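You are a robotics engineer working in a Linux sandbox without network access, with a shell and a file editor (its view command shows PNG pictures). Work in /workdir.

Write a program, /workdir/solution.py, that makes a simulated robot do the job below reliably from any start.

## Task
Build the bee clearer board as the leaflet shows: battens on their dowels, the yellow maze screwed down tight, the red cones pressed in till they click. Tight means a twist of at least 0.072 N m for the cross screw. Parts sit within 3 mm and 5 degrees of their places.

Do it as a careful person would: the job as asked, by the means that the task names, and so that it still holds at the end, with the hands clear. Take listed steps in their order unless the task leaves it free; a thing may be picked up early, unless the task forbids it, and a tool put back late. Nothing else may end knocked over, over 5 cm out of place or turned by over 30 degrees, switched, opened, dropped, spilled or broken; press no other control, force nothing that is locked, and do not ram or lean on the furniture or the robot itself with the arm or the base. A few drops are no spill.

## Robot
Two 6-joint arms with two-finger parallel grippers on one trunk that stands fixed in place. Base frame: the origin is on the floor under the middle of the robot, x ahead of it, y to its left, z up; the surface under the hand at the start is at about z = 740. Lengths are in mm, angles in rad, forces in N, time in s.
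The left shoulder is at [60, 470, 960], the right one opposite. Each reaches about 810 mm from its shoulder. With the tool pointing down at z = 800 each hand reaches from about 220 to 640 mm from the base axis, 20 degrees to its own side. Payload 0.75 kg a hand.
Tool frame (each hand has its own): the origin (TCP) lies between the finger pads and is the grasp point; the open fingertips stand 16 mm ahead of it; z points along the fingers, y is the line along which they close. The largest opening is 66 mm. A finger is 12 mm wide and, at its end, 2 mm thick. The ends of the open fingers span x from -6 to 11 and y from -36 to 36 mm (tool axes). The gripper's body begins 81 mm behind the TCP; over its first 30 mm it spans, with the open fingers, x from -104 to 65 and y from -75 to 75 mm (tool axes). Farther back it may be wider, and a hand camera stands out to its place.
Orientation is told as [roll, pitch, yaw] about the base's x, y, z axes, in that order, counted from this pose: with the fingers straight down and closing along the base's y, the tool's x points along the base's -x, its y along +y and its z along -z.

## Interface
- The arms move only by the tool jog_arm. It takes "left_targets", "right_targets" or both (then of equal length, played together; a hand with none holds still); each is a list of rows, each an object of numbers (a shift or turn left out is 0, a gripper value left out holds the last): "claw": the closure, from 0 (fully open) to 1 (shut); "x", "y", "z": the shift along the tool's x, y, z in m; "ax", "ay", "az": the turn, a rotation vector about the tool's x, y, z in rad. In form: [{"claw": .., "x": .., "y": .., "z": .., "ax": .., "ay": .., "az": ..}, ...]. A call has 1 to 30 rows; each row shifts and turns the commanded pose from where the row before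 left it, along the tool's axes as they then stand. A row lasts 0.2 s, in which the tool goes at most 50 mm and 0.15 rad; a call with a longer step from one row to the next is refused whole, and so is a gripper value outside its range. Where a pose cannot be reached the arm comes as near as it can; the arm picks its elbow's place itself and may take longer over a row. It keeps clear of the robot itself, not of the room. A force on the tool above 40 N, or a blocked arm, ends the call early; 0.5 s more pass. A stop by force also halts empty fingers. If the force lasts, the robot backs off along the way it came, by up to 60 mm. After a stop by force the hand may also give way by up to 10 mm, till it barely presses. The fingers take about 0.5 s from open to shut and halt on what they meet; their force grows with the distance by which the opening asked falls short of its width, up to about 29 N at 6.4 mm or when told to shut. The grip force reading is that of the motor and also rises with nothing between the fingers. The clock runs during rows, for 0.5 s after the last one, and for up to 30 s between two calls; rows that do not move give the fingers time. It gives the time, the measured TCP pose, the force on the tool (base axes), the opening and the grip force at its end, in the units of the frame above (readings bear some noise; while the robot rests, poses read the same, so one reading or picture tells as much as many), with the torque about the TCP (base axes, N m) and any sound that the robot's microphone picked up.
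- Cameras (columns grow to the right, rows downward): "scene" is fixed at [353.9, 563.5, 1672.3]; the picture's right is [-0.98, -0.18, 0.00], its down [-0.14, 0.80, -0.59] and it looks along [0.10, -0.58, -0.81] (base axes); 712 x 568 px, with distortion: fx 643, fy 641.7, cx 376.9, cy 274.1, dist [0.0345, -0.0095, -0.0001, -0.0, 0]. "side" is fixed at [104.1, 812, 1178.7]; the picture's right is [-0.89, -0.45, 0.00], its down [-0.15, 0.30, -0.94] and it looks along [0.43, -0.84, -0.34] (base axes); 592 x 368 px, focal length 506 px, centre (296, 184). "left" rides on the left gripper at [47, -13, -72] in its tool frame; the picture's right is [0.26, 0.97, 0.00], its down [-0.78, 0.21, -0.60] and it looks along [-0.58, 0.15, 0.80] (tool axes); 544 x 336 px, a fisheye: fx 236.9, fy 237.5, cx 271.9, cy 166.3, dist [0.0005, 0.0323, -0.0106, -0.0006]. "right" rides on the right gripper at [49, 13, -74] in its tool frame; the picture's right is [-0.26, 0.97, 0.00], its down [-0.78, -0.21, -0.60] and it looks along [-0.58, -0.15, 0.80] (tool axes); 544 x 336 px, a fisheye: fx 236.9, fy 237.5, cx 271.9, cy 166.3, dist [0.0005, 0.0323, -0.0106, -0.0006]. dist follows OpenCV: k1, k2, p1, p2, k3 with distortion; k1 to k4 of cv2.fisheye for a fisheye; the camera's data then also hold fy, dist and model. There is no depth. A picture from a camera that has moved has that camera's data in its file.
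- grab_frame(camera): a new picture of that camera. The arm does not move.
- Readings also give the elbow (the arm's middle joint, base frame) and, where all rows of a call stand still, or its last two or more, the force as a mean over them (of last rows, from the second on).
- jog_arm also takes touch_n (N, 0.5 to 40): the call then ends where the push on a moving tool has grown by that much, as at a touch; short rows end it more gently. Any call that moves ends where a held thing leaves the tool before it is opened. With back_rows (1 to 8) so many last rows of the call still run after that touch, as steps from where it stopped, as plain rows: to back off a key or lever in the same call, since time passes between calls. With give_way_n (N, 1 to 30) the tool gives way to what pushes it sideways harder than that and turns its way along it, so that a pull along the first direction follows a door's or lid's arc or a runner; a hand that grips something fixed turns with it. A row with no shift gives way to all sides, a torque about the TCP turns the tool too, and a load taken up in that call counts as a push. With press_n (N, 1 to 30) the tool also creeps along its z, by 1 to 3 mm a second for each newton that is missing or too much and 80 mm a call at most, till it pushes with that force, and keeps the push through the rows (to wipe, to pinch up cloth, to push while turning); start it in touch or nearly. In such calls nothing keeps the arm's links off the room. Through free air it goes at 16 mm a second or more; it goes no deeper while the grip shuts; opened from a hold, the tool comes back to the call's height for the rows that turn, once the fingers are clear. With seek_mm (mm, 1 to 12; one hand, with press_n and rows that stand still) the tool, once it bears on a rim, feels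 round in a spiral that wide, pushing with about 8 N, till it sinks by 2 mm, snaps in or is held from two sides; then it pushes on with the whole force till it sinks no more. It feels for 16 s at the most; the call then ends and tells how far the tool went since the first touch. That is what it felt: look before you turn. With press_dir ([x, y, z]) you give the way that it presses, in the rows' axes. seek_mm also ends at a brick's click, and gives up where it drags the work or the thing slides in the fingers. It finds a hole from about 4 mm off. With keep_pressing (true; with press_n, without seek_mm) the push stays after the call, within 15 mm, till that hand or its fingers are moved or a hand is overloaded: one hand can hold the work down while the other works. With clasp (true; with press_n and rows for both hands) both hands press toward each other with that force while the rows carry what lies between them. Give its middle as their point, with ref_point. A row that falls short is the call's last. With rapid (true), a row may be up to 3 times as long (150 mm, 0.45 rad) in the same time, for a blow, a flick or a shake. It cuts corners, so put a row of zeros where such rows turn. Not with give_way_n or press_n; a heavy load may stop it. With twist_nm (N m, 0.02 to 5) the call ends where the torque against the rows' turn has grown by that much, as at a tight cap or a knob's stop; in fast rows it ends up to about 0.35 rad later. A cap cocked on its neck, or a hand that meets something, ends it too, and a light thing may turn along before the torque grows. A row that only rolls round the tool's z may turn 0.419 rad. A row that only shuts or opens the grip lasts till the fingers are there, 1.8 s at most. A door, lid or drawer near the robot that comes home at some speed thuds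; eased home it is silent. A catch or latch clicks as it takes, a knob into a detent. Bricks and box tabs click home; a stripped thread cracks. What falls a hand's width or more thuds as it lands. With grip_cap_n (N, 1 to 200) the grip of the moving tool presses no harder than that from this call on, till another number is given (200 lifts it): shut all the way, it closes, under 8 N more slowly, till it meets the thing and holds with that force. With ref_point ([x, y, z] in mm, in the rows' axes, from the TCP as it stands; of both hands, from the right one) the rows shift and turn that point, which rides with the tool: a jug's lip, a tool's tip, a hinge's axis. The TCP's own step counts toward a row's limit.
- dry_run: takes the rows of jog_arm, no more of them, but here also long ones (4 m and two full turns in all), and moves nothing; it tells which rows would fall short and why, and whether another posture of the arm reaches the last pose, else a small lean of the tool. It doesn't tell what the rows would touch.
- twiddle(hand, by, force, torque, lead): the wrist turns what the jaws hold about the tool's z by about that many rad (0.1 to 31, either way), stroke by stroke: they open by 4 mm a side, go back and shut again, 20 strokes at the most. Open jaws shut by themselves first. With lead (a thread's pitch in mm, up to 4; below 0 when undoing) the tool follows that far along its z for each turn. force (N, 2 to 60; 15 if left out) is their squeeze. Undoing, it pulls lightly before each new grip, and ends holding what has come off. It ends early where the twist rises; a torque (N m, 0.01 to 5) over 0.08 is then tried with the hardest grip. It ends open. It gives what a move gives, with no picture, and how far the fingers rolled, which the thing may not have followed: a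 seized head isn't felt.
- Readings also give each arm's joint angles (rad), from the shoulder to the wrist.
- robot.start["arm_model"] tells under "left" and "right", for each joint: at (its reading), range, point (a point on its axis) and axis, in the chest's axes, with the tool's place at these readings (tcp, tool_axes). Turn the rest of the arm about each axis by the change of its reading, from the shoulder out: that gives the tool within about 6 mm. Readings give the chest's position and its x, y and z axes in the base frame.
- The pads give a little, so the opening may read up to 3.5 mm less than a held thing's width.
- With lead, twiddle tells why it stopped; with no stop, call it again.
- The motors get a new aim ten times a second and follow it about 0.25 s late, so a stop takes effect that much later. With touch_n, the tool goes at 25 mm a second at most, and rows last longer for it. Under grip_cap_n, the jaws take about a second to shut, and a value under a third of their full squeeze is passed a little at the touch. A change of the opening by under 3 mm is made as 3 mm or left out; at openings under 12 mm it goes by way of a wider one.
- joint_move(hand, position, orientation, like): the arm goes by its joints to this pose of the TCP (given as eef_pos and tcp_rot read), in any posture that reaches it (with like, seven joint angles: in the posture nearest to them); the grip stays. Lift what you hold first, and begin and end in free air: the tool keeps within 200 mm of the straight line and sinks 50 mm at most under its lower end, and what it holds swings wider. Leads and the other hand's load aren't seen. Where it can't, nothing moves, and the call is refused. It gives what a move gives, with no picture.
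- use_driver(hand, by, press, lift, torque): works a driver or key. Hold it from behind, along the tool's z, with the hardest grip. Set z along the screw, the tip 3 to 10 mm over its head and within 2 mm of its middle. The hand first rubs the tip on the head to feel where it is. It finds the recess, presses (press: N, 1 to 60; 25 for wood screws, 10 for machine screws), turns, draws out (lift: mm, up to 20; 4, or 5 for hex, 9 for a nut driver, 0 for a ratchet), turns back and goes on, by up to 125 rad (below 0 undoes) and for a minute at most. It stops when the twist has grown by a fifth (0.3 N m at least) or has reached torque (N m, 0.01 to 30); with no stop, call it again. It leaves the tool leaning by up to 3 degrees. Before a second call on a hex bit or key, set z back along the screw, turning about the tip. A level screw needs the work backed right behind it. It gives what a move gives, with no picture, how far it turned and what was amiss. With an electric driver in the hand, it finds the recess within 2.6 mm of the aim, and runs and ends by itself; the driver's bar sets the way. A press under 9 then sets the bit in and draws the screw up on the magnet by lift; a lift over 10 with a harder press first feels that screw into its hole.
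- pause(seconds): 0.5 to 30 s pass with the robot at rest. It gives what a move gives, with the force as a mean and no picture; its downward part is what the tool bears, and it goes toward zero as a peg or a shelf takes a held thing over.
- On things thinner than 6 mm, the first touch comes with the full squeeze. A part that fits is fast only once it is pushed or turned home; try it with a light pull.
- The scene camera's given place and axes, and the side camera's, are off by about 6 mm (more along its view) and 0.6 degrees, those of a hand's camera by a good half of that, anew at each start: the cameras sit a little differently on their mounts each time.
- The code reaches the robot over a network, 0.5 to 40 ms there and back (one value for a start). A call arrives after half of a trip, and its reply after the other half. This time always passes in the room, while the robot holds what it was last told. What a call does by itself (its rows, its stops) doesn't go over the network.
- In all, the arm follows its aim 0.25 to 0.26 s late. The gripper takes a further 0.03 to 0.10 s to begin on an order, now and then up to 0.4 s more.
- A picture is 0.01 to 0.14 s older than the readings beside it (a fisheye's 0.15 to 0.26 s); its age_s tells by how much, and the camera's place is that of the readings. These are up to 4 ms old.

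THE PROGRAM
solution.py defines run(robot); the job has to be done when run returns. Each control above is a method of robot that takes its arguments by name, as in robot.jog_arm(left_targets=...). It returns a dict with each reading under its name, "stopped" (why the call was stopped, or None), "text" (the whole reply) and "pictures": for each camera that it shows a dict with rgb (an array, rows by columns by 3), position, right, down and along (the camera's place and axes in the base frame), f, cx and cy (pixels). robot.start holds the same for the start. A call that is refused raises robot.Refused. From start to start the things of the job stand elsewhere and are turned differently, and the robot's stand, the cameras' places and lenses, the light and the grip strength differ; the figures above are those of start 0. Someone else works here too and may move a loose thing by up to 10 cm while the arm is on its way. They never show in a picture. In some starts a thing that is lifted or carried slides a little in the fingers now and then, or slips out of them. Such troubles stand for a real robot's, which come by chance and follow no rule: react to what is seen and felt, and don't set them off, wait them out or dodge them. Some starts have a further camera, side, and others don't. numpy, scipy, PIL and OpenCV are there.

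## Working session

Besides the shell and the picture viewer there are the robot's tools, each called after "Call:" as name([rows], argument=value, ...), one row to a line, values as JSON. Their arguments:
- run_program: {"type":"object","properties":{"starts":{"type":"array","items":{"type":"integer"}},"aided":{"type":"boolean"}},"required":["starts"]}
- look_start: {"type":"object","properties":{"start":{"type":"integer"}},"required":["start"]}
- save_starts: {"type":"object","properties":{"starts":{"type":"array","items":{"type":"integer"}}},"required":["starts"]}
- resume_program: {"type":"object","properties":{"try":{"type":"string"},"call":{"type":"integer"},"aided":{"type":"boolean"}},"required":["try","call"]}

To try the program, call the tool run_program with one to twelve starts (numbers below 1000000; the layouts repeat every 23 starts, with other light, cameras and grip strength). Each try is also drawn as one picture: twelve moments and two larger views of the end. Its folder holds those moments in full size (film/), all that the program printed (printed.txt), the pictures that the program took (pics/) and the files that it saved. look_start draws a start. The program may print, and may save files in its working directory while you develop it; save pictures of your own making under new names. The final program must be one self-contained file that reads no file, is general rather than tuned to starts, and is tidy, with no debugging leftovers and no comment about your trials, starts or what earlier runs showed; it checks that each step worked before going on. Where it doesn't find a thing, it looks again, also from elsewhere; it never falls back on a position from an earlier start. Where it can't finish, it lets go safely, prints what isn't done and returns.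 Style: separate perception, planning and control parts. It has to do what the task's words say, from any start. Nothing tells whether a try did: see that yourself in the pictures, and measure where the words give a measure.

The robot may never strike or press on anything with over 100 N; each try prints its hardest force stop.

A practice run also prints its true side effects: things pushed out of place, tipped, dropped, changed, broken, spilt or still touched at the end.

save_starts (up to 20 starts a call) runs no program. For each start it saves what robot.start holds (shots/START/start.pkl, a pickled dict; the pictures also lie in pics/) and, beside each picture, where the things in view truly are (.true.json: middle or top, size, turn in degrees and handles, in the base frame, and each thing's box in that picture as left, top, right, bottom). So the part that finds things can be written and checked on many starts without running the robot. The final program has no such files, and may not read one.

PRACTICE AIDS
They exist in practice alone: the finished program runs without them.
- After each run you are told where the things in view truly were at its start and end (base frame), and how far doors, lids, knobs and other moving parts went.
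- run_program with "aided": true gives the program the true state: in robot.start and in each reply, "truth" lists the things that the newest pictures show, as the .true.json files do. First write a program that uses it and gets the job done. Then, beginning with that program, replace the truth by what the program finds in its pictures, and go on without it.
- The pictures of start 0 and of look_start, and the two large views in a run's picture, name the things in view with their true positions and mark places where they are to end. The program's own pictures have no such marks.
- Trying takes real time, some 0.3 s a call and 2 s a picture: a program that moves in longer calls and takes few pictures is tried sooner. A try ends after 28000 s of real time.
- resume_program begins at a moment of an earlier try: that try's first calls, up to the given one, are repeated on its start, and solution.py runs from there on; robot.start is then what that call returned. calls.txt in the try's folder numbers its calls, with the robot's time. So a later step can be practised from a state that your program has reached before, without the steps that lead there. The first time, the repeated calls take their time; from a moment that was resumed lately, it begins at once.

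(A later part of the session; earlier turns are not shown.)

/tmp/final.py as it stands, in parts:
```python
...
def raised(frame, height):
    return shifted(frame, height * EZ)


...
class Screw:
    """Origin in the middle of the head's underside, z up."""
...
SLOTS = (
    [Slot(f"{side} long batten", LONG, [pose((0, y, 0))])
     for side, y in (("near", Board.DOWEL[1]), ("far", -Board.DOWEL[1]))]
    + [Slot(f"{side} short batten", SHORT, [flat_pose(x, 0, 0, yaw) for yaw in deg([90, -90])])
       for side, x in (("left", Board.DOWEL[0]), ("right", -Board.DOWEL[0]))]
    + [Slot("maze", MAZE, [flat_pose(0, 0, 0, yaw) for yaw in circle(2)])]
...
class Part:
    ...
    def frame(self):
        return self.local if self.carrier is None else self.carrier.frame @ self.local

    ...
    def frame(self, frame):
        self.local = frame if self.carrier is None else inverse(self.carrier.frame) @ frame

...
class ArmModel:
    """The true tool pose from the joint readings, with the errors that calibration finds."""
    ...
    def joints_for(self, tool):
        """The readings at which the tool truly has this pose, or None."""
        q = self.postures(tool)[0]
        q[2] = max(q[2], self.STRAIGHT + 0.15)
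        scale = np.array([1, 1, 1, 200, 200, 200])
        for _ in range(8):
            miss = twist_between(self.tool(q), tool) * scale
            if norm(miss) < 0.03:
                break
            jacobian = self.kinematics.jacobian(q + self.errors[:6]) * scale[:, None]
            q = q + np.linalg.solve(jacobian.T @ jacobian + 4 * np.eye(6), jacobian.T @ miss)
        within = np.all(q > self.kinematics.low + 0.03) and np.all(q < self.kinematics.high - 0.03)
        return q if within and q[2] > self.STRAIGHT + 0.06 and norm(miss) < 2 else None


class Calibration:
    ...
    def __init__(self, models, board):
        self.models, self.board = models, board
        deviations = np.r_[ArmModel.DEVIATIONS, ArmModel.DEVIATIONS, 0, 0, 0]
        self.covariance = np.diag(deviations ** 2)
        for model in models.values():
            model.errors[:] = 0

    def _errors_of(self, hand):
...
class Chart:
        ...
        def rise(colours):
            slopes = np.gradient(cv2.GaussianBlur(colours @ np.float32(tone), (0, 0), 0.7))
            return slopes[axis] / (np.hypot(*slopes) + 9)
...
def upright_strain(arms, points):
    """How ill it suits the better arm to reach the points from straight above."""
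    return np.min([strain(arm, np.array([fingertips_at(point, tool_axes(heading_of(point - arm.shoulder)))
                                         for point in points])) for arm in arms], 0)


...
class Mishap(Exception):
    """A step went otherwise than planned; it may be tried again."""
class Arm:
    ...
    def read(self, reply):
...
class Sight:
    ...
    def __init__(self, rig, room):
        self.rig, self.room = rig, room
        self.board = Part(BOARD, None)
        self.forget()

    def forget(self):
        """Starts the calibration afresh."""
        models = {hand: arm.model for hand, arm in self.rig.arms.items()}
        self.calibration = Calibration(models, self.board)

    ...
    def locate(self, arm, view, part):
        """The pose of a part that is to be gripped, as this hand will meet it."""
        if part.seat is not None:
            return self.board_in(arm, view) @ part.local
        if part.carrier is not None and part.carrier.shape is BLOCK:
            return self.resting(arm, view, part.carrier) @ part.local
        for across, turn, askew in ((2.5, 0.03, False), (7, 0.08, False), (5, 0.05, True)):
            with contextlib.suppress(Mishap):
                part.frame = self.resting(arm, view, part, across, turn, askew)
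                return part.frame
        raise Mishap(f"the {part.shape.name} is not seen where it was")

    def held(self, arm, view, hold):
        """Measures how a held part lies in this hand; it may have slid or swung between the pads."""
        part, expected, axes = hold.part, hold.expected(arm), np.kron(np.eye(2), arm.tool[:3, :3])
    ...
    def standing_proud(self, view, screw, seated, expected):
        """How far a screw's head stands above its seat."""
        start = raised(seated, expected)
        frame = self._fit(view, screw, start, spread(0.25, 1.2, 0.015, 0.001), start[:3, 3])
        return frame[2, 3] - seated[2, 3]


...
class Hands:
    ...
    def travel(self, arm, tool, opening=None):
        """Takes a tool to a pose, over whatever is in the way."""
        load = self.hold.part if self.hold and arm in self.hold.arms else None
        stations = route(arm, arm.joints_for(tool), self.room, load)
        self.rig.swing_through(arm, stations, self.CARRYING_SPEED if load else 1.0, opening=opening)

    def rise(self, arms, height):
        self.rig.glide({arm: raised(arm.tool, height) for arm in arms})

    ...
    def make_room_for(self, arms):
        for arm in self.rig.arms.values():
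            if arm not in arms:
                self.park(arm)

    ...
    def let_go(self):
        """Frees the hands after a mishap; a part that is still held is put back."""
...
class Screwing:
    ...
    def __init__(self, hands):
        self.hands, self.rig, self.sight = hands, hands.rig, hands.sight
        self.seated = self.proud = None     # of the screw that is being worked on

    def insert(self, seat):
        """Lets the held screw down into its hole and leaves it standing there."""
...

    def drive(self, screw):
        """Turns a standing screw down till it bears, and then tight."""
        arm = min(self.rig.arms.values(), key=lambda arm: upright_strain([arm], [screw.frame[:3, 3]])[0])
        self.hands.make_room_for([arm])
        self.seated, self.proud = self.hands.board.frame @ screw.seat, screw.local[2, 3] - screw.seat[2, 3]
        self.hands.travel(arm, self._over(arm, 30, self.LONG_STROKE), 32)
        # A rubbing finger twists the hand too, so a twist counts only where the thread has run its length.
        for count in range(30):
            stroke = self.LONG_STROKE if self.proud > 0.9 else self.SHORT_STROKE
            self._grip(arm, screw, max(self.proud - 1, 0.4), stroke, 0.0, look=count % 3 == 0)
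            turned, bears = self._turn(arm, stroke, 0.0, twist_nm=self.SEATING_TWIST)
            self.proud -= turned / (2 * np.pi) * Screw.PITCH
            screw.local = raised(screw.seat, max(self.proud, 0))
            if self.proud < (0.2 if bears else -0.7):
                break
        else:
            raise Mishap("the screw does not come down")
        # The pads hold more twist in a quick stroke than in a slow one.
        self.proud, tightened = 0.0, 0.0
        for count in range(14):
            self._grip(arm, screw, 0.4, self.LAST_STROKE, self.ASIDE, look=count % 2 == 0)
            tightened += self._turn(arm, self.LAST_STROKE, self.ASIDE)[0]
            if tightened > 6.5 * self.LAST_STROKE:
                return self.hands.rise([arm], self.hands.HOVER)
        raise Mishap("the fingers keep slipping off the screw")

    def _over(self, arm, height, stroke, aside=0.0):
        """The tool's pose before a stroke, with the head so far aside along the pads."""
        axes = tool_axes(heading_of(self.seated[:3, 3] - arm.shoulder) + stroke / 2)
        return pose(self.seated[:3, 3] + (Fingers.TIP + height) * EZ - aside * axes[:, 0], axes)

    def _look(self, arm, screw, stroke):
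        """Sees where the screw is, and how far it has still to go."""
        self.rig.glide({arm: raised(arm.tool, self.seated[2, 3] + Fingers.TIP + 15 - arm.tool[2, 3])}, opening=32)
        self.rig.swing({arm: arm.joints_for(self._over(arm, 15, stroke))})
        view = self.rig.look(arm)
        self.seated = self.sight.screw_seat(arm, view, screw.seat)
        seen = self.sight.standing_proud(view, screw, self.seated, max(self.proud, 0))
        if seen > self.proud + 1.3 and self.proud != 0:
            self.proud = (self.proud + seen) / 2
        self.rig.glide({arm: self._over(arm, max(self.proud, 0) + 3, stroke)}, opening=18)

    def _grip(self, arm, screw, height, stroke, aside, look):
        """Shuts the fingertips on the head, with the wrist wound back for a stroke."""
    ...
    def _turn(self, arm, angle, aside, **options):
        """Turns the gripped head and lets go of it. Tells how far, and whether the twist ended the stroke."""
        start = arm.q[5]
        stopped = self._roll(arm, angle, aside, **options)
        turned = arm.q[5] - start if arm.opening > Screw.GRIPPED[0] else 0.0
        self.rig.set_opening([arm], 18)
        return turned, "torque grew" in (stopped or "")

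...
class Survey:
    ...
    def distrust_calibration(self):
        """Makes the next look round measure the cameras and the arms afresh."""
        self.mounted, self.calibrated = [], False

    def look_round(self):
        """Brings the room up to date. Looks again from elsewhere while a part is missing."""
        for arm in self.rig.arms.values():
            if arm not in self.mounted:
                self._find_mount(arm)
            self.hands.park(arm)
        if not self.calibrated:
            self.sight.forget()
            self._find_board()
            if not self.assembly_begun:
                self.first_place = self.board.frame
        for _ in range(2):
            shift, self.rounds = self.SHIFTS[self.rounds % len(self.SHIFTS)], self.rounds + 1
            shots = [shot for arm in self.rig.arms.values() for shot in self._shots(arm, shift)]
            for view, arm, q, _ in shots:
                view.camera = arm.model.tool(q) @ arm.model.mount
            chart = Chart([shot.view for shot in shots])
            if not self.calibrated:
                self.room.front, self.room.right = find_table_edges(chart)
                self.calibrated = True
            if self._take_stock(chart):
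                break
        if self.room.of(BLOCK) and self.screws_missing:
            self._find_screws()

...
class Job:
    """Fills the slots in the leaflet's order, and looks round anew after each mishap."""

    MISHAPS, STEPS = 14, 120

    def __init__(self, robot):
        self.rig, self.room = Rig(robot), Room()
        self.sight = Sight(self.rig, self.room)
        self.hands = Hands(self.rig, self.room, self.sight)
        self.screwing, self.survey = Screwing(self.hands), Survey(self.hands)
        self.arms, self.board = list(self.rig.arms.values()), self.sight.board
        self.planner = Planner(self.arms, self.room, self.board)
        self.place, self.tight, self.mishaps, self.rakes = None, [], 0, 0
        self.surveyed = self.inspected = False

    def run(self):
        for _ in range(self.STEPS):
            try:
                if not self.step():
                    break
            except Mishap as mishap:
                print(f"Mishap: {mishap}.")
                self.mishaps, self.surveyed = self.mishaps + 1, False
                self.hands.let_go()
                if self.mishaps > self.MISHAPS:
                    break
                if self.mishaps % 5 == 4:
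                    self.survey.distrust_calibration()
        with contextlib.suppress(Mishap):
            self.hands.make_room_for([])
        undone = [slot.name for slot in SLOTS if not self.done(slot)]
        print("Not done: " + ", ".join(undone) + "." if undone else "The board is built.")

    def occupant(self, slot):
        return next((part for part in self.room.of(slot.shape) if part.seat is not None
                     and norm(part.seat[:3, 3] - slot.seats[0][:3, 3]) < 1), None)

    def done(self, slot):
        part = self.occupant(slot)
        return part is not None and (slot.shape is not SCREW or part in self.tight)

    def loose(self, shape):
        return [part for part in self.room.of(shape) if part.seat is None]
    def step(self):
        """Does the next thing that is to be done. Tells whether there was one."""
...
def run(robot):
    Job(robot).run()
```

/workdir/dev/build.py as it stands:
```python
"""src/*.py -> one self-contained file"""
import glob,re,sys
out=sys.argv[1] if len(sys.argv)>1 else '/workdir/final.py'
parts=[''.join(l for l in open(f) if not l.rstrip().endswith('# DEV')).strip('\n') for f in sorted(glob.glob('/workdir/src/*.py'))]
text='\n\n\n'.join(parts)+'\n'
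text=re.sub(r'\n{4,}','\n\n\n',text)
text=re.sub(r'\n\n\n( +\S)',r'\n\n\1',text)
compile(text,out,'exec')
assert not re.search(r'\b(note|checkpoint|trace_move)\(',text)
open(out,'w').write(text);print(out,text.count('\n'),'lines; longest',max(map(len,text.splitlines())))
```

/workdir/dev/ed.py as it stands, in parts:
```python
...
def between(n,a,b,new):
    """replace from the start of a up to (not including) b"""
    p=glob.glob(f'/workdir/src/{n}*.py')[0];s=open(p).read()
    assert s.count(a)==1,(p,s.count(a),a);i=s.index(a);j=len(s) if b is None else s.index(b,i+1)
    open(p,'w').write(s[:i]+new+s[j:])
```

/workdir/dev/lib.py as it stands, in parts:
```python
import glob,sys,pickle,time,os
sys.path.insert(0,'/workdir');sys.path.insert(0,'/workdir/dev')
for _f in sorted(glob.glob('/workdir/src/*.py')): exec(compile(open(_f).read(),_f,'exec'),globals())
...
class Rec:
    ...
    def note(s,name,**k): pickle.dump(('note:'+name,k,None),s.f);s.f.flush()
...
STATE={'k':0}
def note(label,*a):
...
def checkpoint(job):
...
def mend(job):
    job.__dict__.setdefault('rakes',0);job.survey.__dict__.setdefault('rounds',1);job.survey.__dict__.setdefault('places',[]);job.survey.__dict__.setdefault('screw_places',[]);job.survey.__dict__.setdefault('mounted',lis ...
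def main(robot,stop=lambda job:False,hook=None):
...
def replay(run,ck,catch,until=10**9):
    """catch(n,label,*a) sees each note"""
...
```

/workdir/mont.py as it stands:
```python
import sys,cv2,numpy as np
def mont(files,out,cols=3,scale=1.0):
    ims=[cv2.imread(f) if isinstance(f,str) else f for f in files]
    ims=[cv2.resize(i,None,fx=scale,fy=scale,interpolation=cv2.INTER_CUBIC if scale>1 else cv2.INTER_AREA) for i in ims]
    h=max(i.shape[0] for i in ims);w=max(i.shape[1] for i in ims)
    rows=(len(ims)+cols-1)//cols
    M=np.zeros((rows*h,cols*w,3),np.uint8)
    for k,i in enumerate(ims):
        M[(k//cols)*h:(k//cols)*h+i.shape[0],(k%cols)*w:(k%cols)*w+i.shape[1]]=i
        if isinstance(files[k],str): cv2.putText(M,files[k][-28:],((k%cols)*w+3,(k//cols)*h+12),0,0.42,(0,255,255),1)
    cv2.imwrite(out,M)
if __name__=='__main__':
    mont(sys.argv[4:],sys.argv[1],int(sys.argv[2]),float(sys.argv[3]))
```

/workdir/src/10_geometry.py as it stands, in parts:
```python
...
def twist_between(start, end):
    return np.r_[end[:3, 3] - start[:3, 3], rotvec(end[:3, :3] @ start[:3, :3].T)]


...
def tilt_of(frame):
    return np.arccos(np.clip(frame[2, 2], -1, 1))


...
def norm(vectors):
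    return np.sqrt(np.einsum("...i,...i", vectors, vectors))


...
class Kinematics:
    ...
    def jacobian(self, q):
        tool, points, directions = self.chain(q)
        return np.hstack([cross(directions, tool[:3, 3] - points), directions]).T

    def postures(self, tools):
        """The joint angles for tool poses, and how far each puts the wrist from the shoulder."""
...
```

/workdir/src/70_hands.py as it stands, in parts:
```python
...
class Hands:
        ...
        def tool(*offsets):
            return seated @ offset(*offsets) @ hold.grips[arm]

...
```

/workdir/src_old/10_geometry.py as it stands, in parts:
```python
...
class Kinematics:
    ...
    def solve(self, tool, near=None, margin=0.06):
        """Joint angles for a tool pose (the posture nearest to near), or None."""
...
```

```bash
cd /workdir && cat > dev/w5.py <<'EOF'
import sys;sys.path.insert(0,'/workdir/dev')
import lib
from lib import *
old=ArmModel.joints_for
def jf(s,tool):
    q=old(s,tool)
    if q is None:
        p,span=s.postures(tool);print('fail',tool[:3,3],'post',p,'span %.1f'%span,'lean %.0f'%np.degrees(tilt_of(DOWN@tool[:3,:3])),'straight %.3f'%s.STRAIGHT,'\n low',s.kinematics.low,'high',s.kinematics.high,'\n gains',s.errors[6:12]*1000,'len',s.errors[17:19])
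        q=p.copy();q[2]=max(q[2],s.STRAIGHT+.15);scale=np.array([1,1,1,200,200,200])
        for _ in range(8):
            miss=twist_between(s.tool(q),tool)*scale;J=s.kinematics.jacobian(q+s.errors[:6])*scale[:,None]
            q=q+np.linalg.solve(J.T@J+4*np.eye(6),J.T@miss)
        print(' end',np.round(q,3).tolist(),norm(miss));return None
    return q
ArmModel.joints_for=jf
for ck,u in ((792,797),(827,830)):
    def catch(n,l,*a):
        if l in('shift','MISHAP'): print(n,l,a[:3])
    replay('082_start302',ck,catch,u)
EOF
python dev/w5.py
```

```text
792 shift ('cone', ['right'], np.float64(11.42642234147425))
fail [ 760.11 -461.19  764.5 ] post [-0.04  1.17  0.73  0.36  0.63 -0.64] span 587.5 lean 38 straight 0.197 
 low [-3.05 -1.82  0.03 -3.05 -1.83 -3.05] high [3.05 1.22 3.11 3.05 2.2  3.05] 
 gains [-4.6  -7.99 -0.09 -4.99  1.08 -0.4 ] len [-0.73 -1.84]
 end [-0.038, 1.193, 0.697, 0.35, 0.65, -0.627] 7.228418889873353e-11
Mishap: the right arm cannot reach [ 760. -461.  764.].
797 MISHAP (Mishap('the right arm cannot reach [ 760. -461.  764.]'),)
827 shift ('cone', ['right'], np.float64(11.302939366782486))
fail [ 763.5  -464.37  772.03] post [-0.04  1.17  0.71  0.36  0.64 -0.66] span 589.1 lean 39 straight 0.197 
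 low [-3.05 -1.82  0.03 -3.05 -1.83 -3.05] high [3.05 1.22 3.11 3.05 2.2  3.05] 
 gains [-4.3  -6.51  0.59 -4.93  1.58 -0.36] len [-1.14 -1.81]
 end [-0.043, 1.193, 0.676, 0.357, 0.659, -0.646] 8.45778247526903e-11
Mishap: the right arm cannot reach [ 764. -464.  772.].
830 MISHAP (Mishap('the right arm cannot reach [ 764. -464.  772.]'),)
```

```bash
cd /workdir && python - <<'EOF'
import cv2,glob,numpy as np
ims=[]
for r,ks in (('082_start302',(121,124,127)),('082_start308',(149,151,163))):
    row=[]
    for k in ks:
        im=cv2.imread(glob.glob(f'runs/{r}/v/{k:03d}*.jpg')[0]);row.append(cv2.resize(im[60:260,170:370],None,fx=2.5,fy=2.5,interpolation=cv2.INTER_CUBIC))
    ims.append(np.hstack(row))
cv2.imwrite('v/a.png',np.vstack(ims))
EOF
```

```text
(no output)
```

View /workdir/v/a.png

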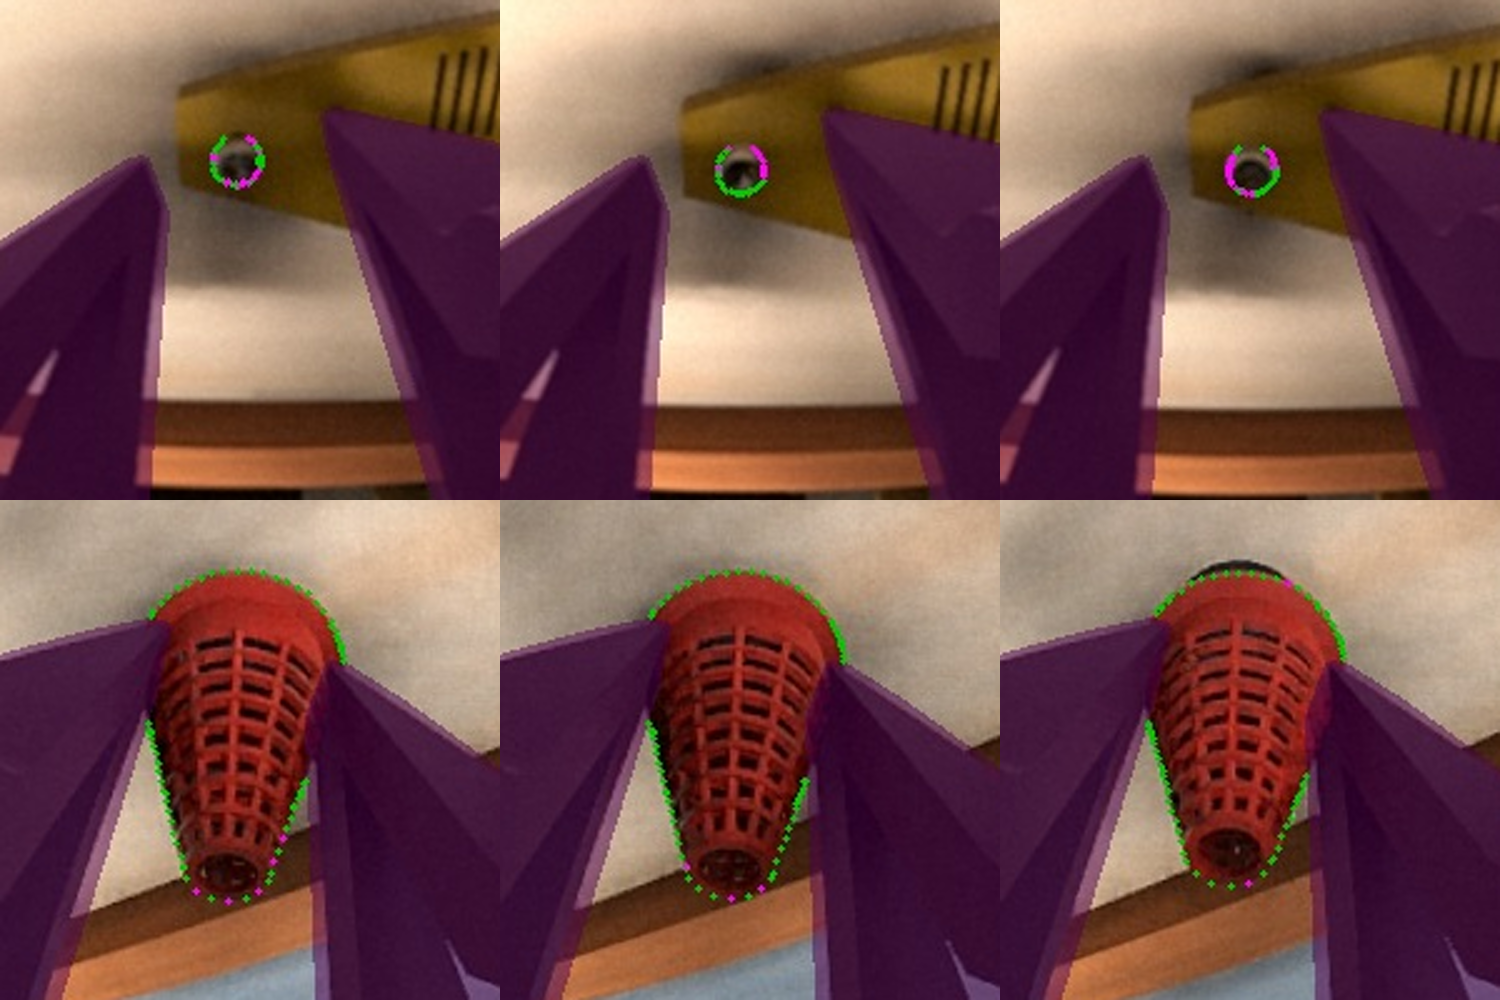

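```bash
cd /workdir && python - <<'EOF'
import sys
sys.path.insert(0,'/workdir/dev'); from ed import *
ed('35','within = np.all(q > self.kinematics.low + 0.03) and np.all(q < self.kinematics.high - 0.03)',
        'within = np.all(q > self.kinematics.low + 0.012) and np.all(q < self.kinematics.high - 0.012)')
ed('35','''        self.covariance = np.diag(deviations ** 2)
        for model in models.values():
            model.errors[:] = 0
''','''        self.covariance = np.diag(deviations ** 2)
''')
ed('65','''        self.forget()

    def forget(self):
        """Starts the calibration afresh."""
        models = {hand: arm.model for hand, arm in self.rig.arms.items()}
''','''        self.restart_calibration(wholly=True)

    def restart_calibration(self, wholly):
        """Doubts the arms' errors as much as at first; wholly also forgets what they were found to be."""
        models = {hand: arm.model for hand, arm in self.rig.arms.items()}
        for model in models.values() if wholly else ():
            model.errors[:] = 0
''')
ed('80','self.sight.forget()','self.sight.restart_calibration(wholly=not self.assembly_begun)')
# screws
ed('75','''        self.seated = self.proud = None     # of the screw that is being worked on
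''','''        self.seated = self.proud = None     # of the screw that is being worked on
        self.seen_proud = []
''')
between('75','    def drive(self, screw):','    def _over(self','''    def drive(self, screw):
        """Turns a standing screw down till it bears, and then tight."""
        arm = min(self.rig.arms.values(), key=lambda arm: upright_strain([arm], [screw.frame[:3, 3]])[0])
        self.hands.make_room_for([arm])
        self.seated, self.proud = self.hands.board.frame @ screw.seat, screw.local[2, 3] - screw.seat[2, 3]
        self.hands.travel(arm, self._over(arm, 30, self.LONG_STROKE), 32)
        self._run_down(arm, screw)
        self.proud, self.seen_proud = 0.0, []
        self._tighten(arm, screw)
        self.hands.rise([arm], self.hands.HOVER)
        if len(self.seen_proud) > 1 and min(self.seen_proud) > 1.6:
            screw.local = raised(screw.seat, np.mean(self.seen_proud))
            raise Mishap("the screw's head still stands proud")

    def _run_down(self, arm, screw):
        """A rubbing finger twists the hand too, so a twist counts only where the thread has run its length."""
        for count in range(30):
            stroke = self.LONG_STROKE if self.proud > 0.9 else self.SHORT_STROKE
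            self._grip(arm, screw, max(self.proud - 1, 0.4), stroke, 0.0, look=count % 3 == 0)
            turned, bears = self._turn(arm, stroke, 0.0, twist_nm=self.SEATING_TWIST)
            self.proud -= turned / (2 * np.pi) * Screw.PITCH
            screw.local = raised(screw.seat, max(self.proud, 0))
            if self.proud < (0.2 if bears else -0.7):
                return
        raise Mishap("the screw does not come down")

    def _tighten(self, arm, screw):
        """Makes short strokes with the hardest grip; the pads hold more twist in a quick one than in a slow one."""
        turned = 0.0
        for count in range(14):
            self._grip(arm, screw, 0.4, self.LAST_STROKE, self.ASIDE, look=count % 2 == 0)
            turned += self._turn(arm, self.LAST_STROKE, self.ASIDE)[0]
            if turned > 6.5 * self.LAST_STROKE:
                return
        raise Mishap("the fingers keep slipping off the screw")

''')
ed('75','''        """Sees where the screw is, and how far it has still to go."""''','''        """Sees where the screw is and, unless the hand shades its head too much, how far it has still to go."""''')
ed('75','''        seen = self.sight.standing_proud(view, screw, self.seated, max(self.proud, 0))
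        note("proud", seen, self.proud)  # DEV
        if seen > self.proud + 1.3 and self.proud != 0:
            self.proud = (self.proud + seen) / 2
''','''        with contextlib.suppress(Mishap):
            seen = self.sight.standing_proud(view, screw, self.seated, max(self.proud, 0))
            note("proud", seen, self.proud)  # DEV
            self.seen_proud.append(seen)
            if seen > self.proud + 1.3 and self.proud != 0:
                self.proud = (self.proud + seen) / 2
''')
# job
ed('90','MISHAPS, STEPS = 14, 120','SETBACKS, STEPS = 10, 150')
ed('90','''        self.place, self.tight, self.mishaps, self.rakes = None, [], 0, 0
''','''        self.place, self.tight, self.rakes = None, [], 0
        self.setbacks = collections.Counter()       # mishaps by the number of slots that were done before them
        self.mishaps = 0  # DEV
''')
between('90','    def run(self):','    def occupant(self','''    def run(self):
        for _ in range(self.STEPS):
            checkpoint(self)  # DEV
            try:
                if not self.step():
                    break
            except Mishap as mishap:
                print(f"Mishap: {mishap}.")
                note("MISHAP", mishap)  # DEV
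                self.mishaps += 1  # DEV
                if not self.recover():
                    break
        with contextlib.suppress(Mishap):
            self.hands.make_room_for([])
        undone = [slot.name for slot in SLOTS if not self.done(slot)]
        print("Not done: " + ", ".join(undone) + "." if undone else "The board is built.")

    def recover(self):
        """Frees the hands after a mishap. Tells whether it is still worth going on."""
        self.hands.let_go()
        self.surveyed, stage = False, sum(map(self.done, SLOTS))
        self.setbacks[stage] += 1
        if self.setbacks[stage] % 4 == 3:
            self.survey.distrust_calibration()
        return self.setbacks[stage] <= self.SETBACKS

''')
t=open('/workdir/dev/lib.py').read()
t=t.replace("job.__dict__.setdefault('rakes',0);","job.__dict__.setdefault('rakes',0);job.__dict__.setdefault('setbacks',collections.Counter());job.screwing.__dict__.setdefault('seen_proud',[]);")
open('/workdir/dev/lib.py','w').write(t)
EOF
sed -n '/def drive/,/def _over/p' src/75_screws.py | tail -8; sed -n '/def recover/,/def done/p' src/90_job.py | tail -8
python dev/build.py /tmp/final.py; python dev/unused.py /tmp/final.py
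cat > dev/w6.py <<'EOF'
import sys;sys.path.insert(0,'/workdir/dev')
import lib
from lib import *
def catch(n,l,*a):
    if l in('cone','board') and a[1] is not None: print(n,l,'%.2f'%a[1].support,np.round(twist_between(a[2],a[1].frame)[:3],1),end=' | ')
    if l=='stock': print('\nboard',STATE['job'].board.frame[:3,3])
    if l in ('MISHAP','WORK'): print(l,a)
replay('082_start302',833,catch,884)
EOF
python dev/w6.py
```

```text
        for count in range(14):
            self._grip(arm, screw, 0.4, self.LAST_STROKE, self.ASIDE, look=count % 2 == 0)
            turned += self._turn(arm, self.LAST_STROKE, self.ASIDE)[0]
            if turned > 6.5 * self.LAST_STROKE:
                return
        raise Mishap("the fingers keep slipping off the screw")

    def _over(self, arm, height, stroke, aside=0.0):
            self.survey.distrust_calibration()
        return self.setbacks[stage] <= self.SETBACKS

    def occupant(self, slot):
        return next((part for part in self.room.of(slot.shape) if part.seat is not None
                     and norm(part.seat[:3, 3] - slot.seats[0][:3, 3]) < 1), None)

    def done(self, slot):
/tmp/final.py 2875 lines; longest 120
unused: []
edges {'eye'}
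[]
844 board 0.98 [-16.3  14.1  -2. ] | 846 board 1.00 [-1.8  0.6  2.3] | 848 board 0.99 [-0.1  0.7 -1.1] | 850 board 0.98 [ 0.3 -0.6 -1.1] | 852 board 0.98 [ 0.5 -1.2  0.1] | 854 board 1.00 [ 0.3 -0.1  0.3] | 856 board 1.00 [ 0.7 -0.3  0.8] | 856 board 1.00 [ 0.9 -1.  -0.2] | 858 board 0.98 [ 0.4  0.3 -0. ] | 858 board 0.98 [0.4 0.3 0. ] | 860 board 0.00 [0. 0. 0.] | 860 board 0.00 [0. 0. 0.] | 863 board 0.89 [-11.5  -3.6   7.5] | 865 board 0.90 [ 2.1  3.6 -7.9] | 867 board 0.83 [-2.2  1.9  1.3] | 869 board 0.90 [ 2.4 -1.2 -1.4] | 871 board 0.69 [1.8 1.8 1.3] | 873 board 0.91 [-0.  -2.5 -1.6] | 875 board 0.74 [-5.7  1.6 -1.3] | 877 board 0.79 [1.3 2.2 1.5] | 879 board 0.00 [0. 0. 0.] | 879 board 0.00 [0. 0. 0.] | 
board [ 406.46 -104.69  749.  ]
WORK ('cone 3', array([ 774.47, -465.49,  756.89]))
882 cone 0.93 [0.5 5.7 8.4] | 
```

```bash
cd /workdir && ls && ls runs | tail -15 && cat dev/wrap.py
```

```text
__pycache__
data
dev
final.py
lay.py
mont.py
pics
runs
sh.py
shots
solution.py
src
src_074
src_082
src_old
start0
v
080_start194
081_start192
082_start300
082_start301
082_start302
082_start303
082_start304
082_start305
082_start306
082_start307
082_start308
082_start309
082_start310
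082_start311
index.txt
import sys
sys.path.insert(0,'/workdir/dev')
import lib
def run(robot): lib.main(robot,stop=lambda job:job.mishaps>9)
```

```bash
cd /workdir && python dev/build.py solution.py && python dev/unused.py solution.py; wc -l solution.py; python -m py_compile solution.py && echo ok; grep -n "DEV\|open(\|import " solution.py | head -20; cp solution.py dev/cand_083.py; rm -rf src_083; cp -r src src_083
```

```text
solution.py 2875 lines; longest 120
unused: []
edges {'eye'}
[]
2875 solution.py
ok
8:import collections
9:import contextlib
10:import functools
11:import itertools
12:import re
14:import cv2
15:import numpy as np
16:from scipy import ndimage
17:from scipy.spatial.transform import Rotation
792:    DEVIATIONS = np.array([0.025, 0.025, 0.025, 0.045, 0.045, 0.03] + [0.008] * 6 + [4, 4, 5, 0.008, 0.008]
797:        self.errors = np.zeros(len(self.DEVIATIONS))
848:        deviations = np.r_[ArmModel.DEVIATIONS, ArmModel.DEVIATIONS, 0, 0, 0]
852:        size = len(ArmModel.DEVIATIONS)
```

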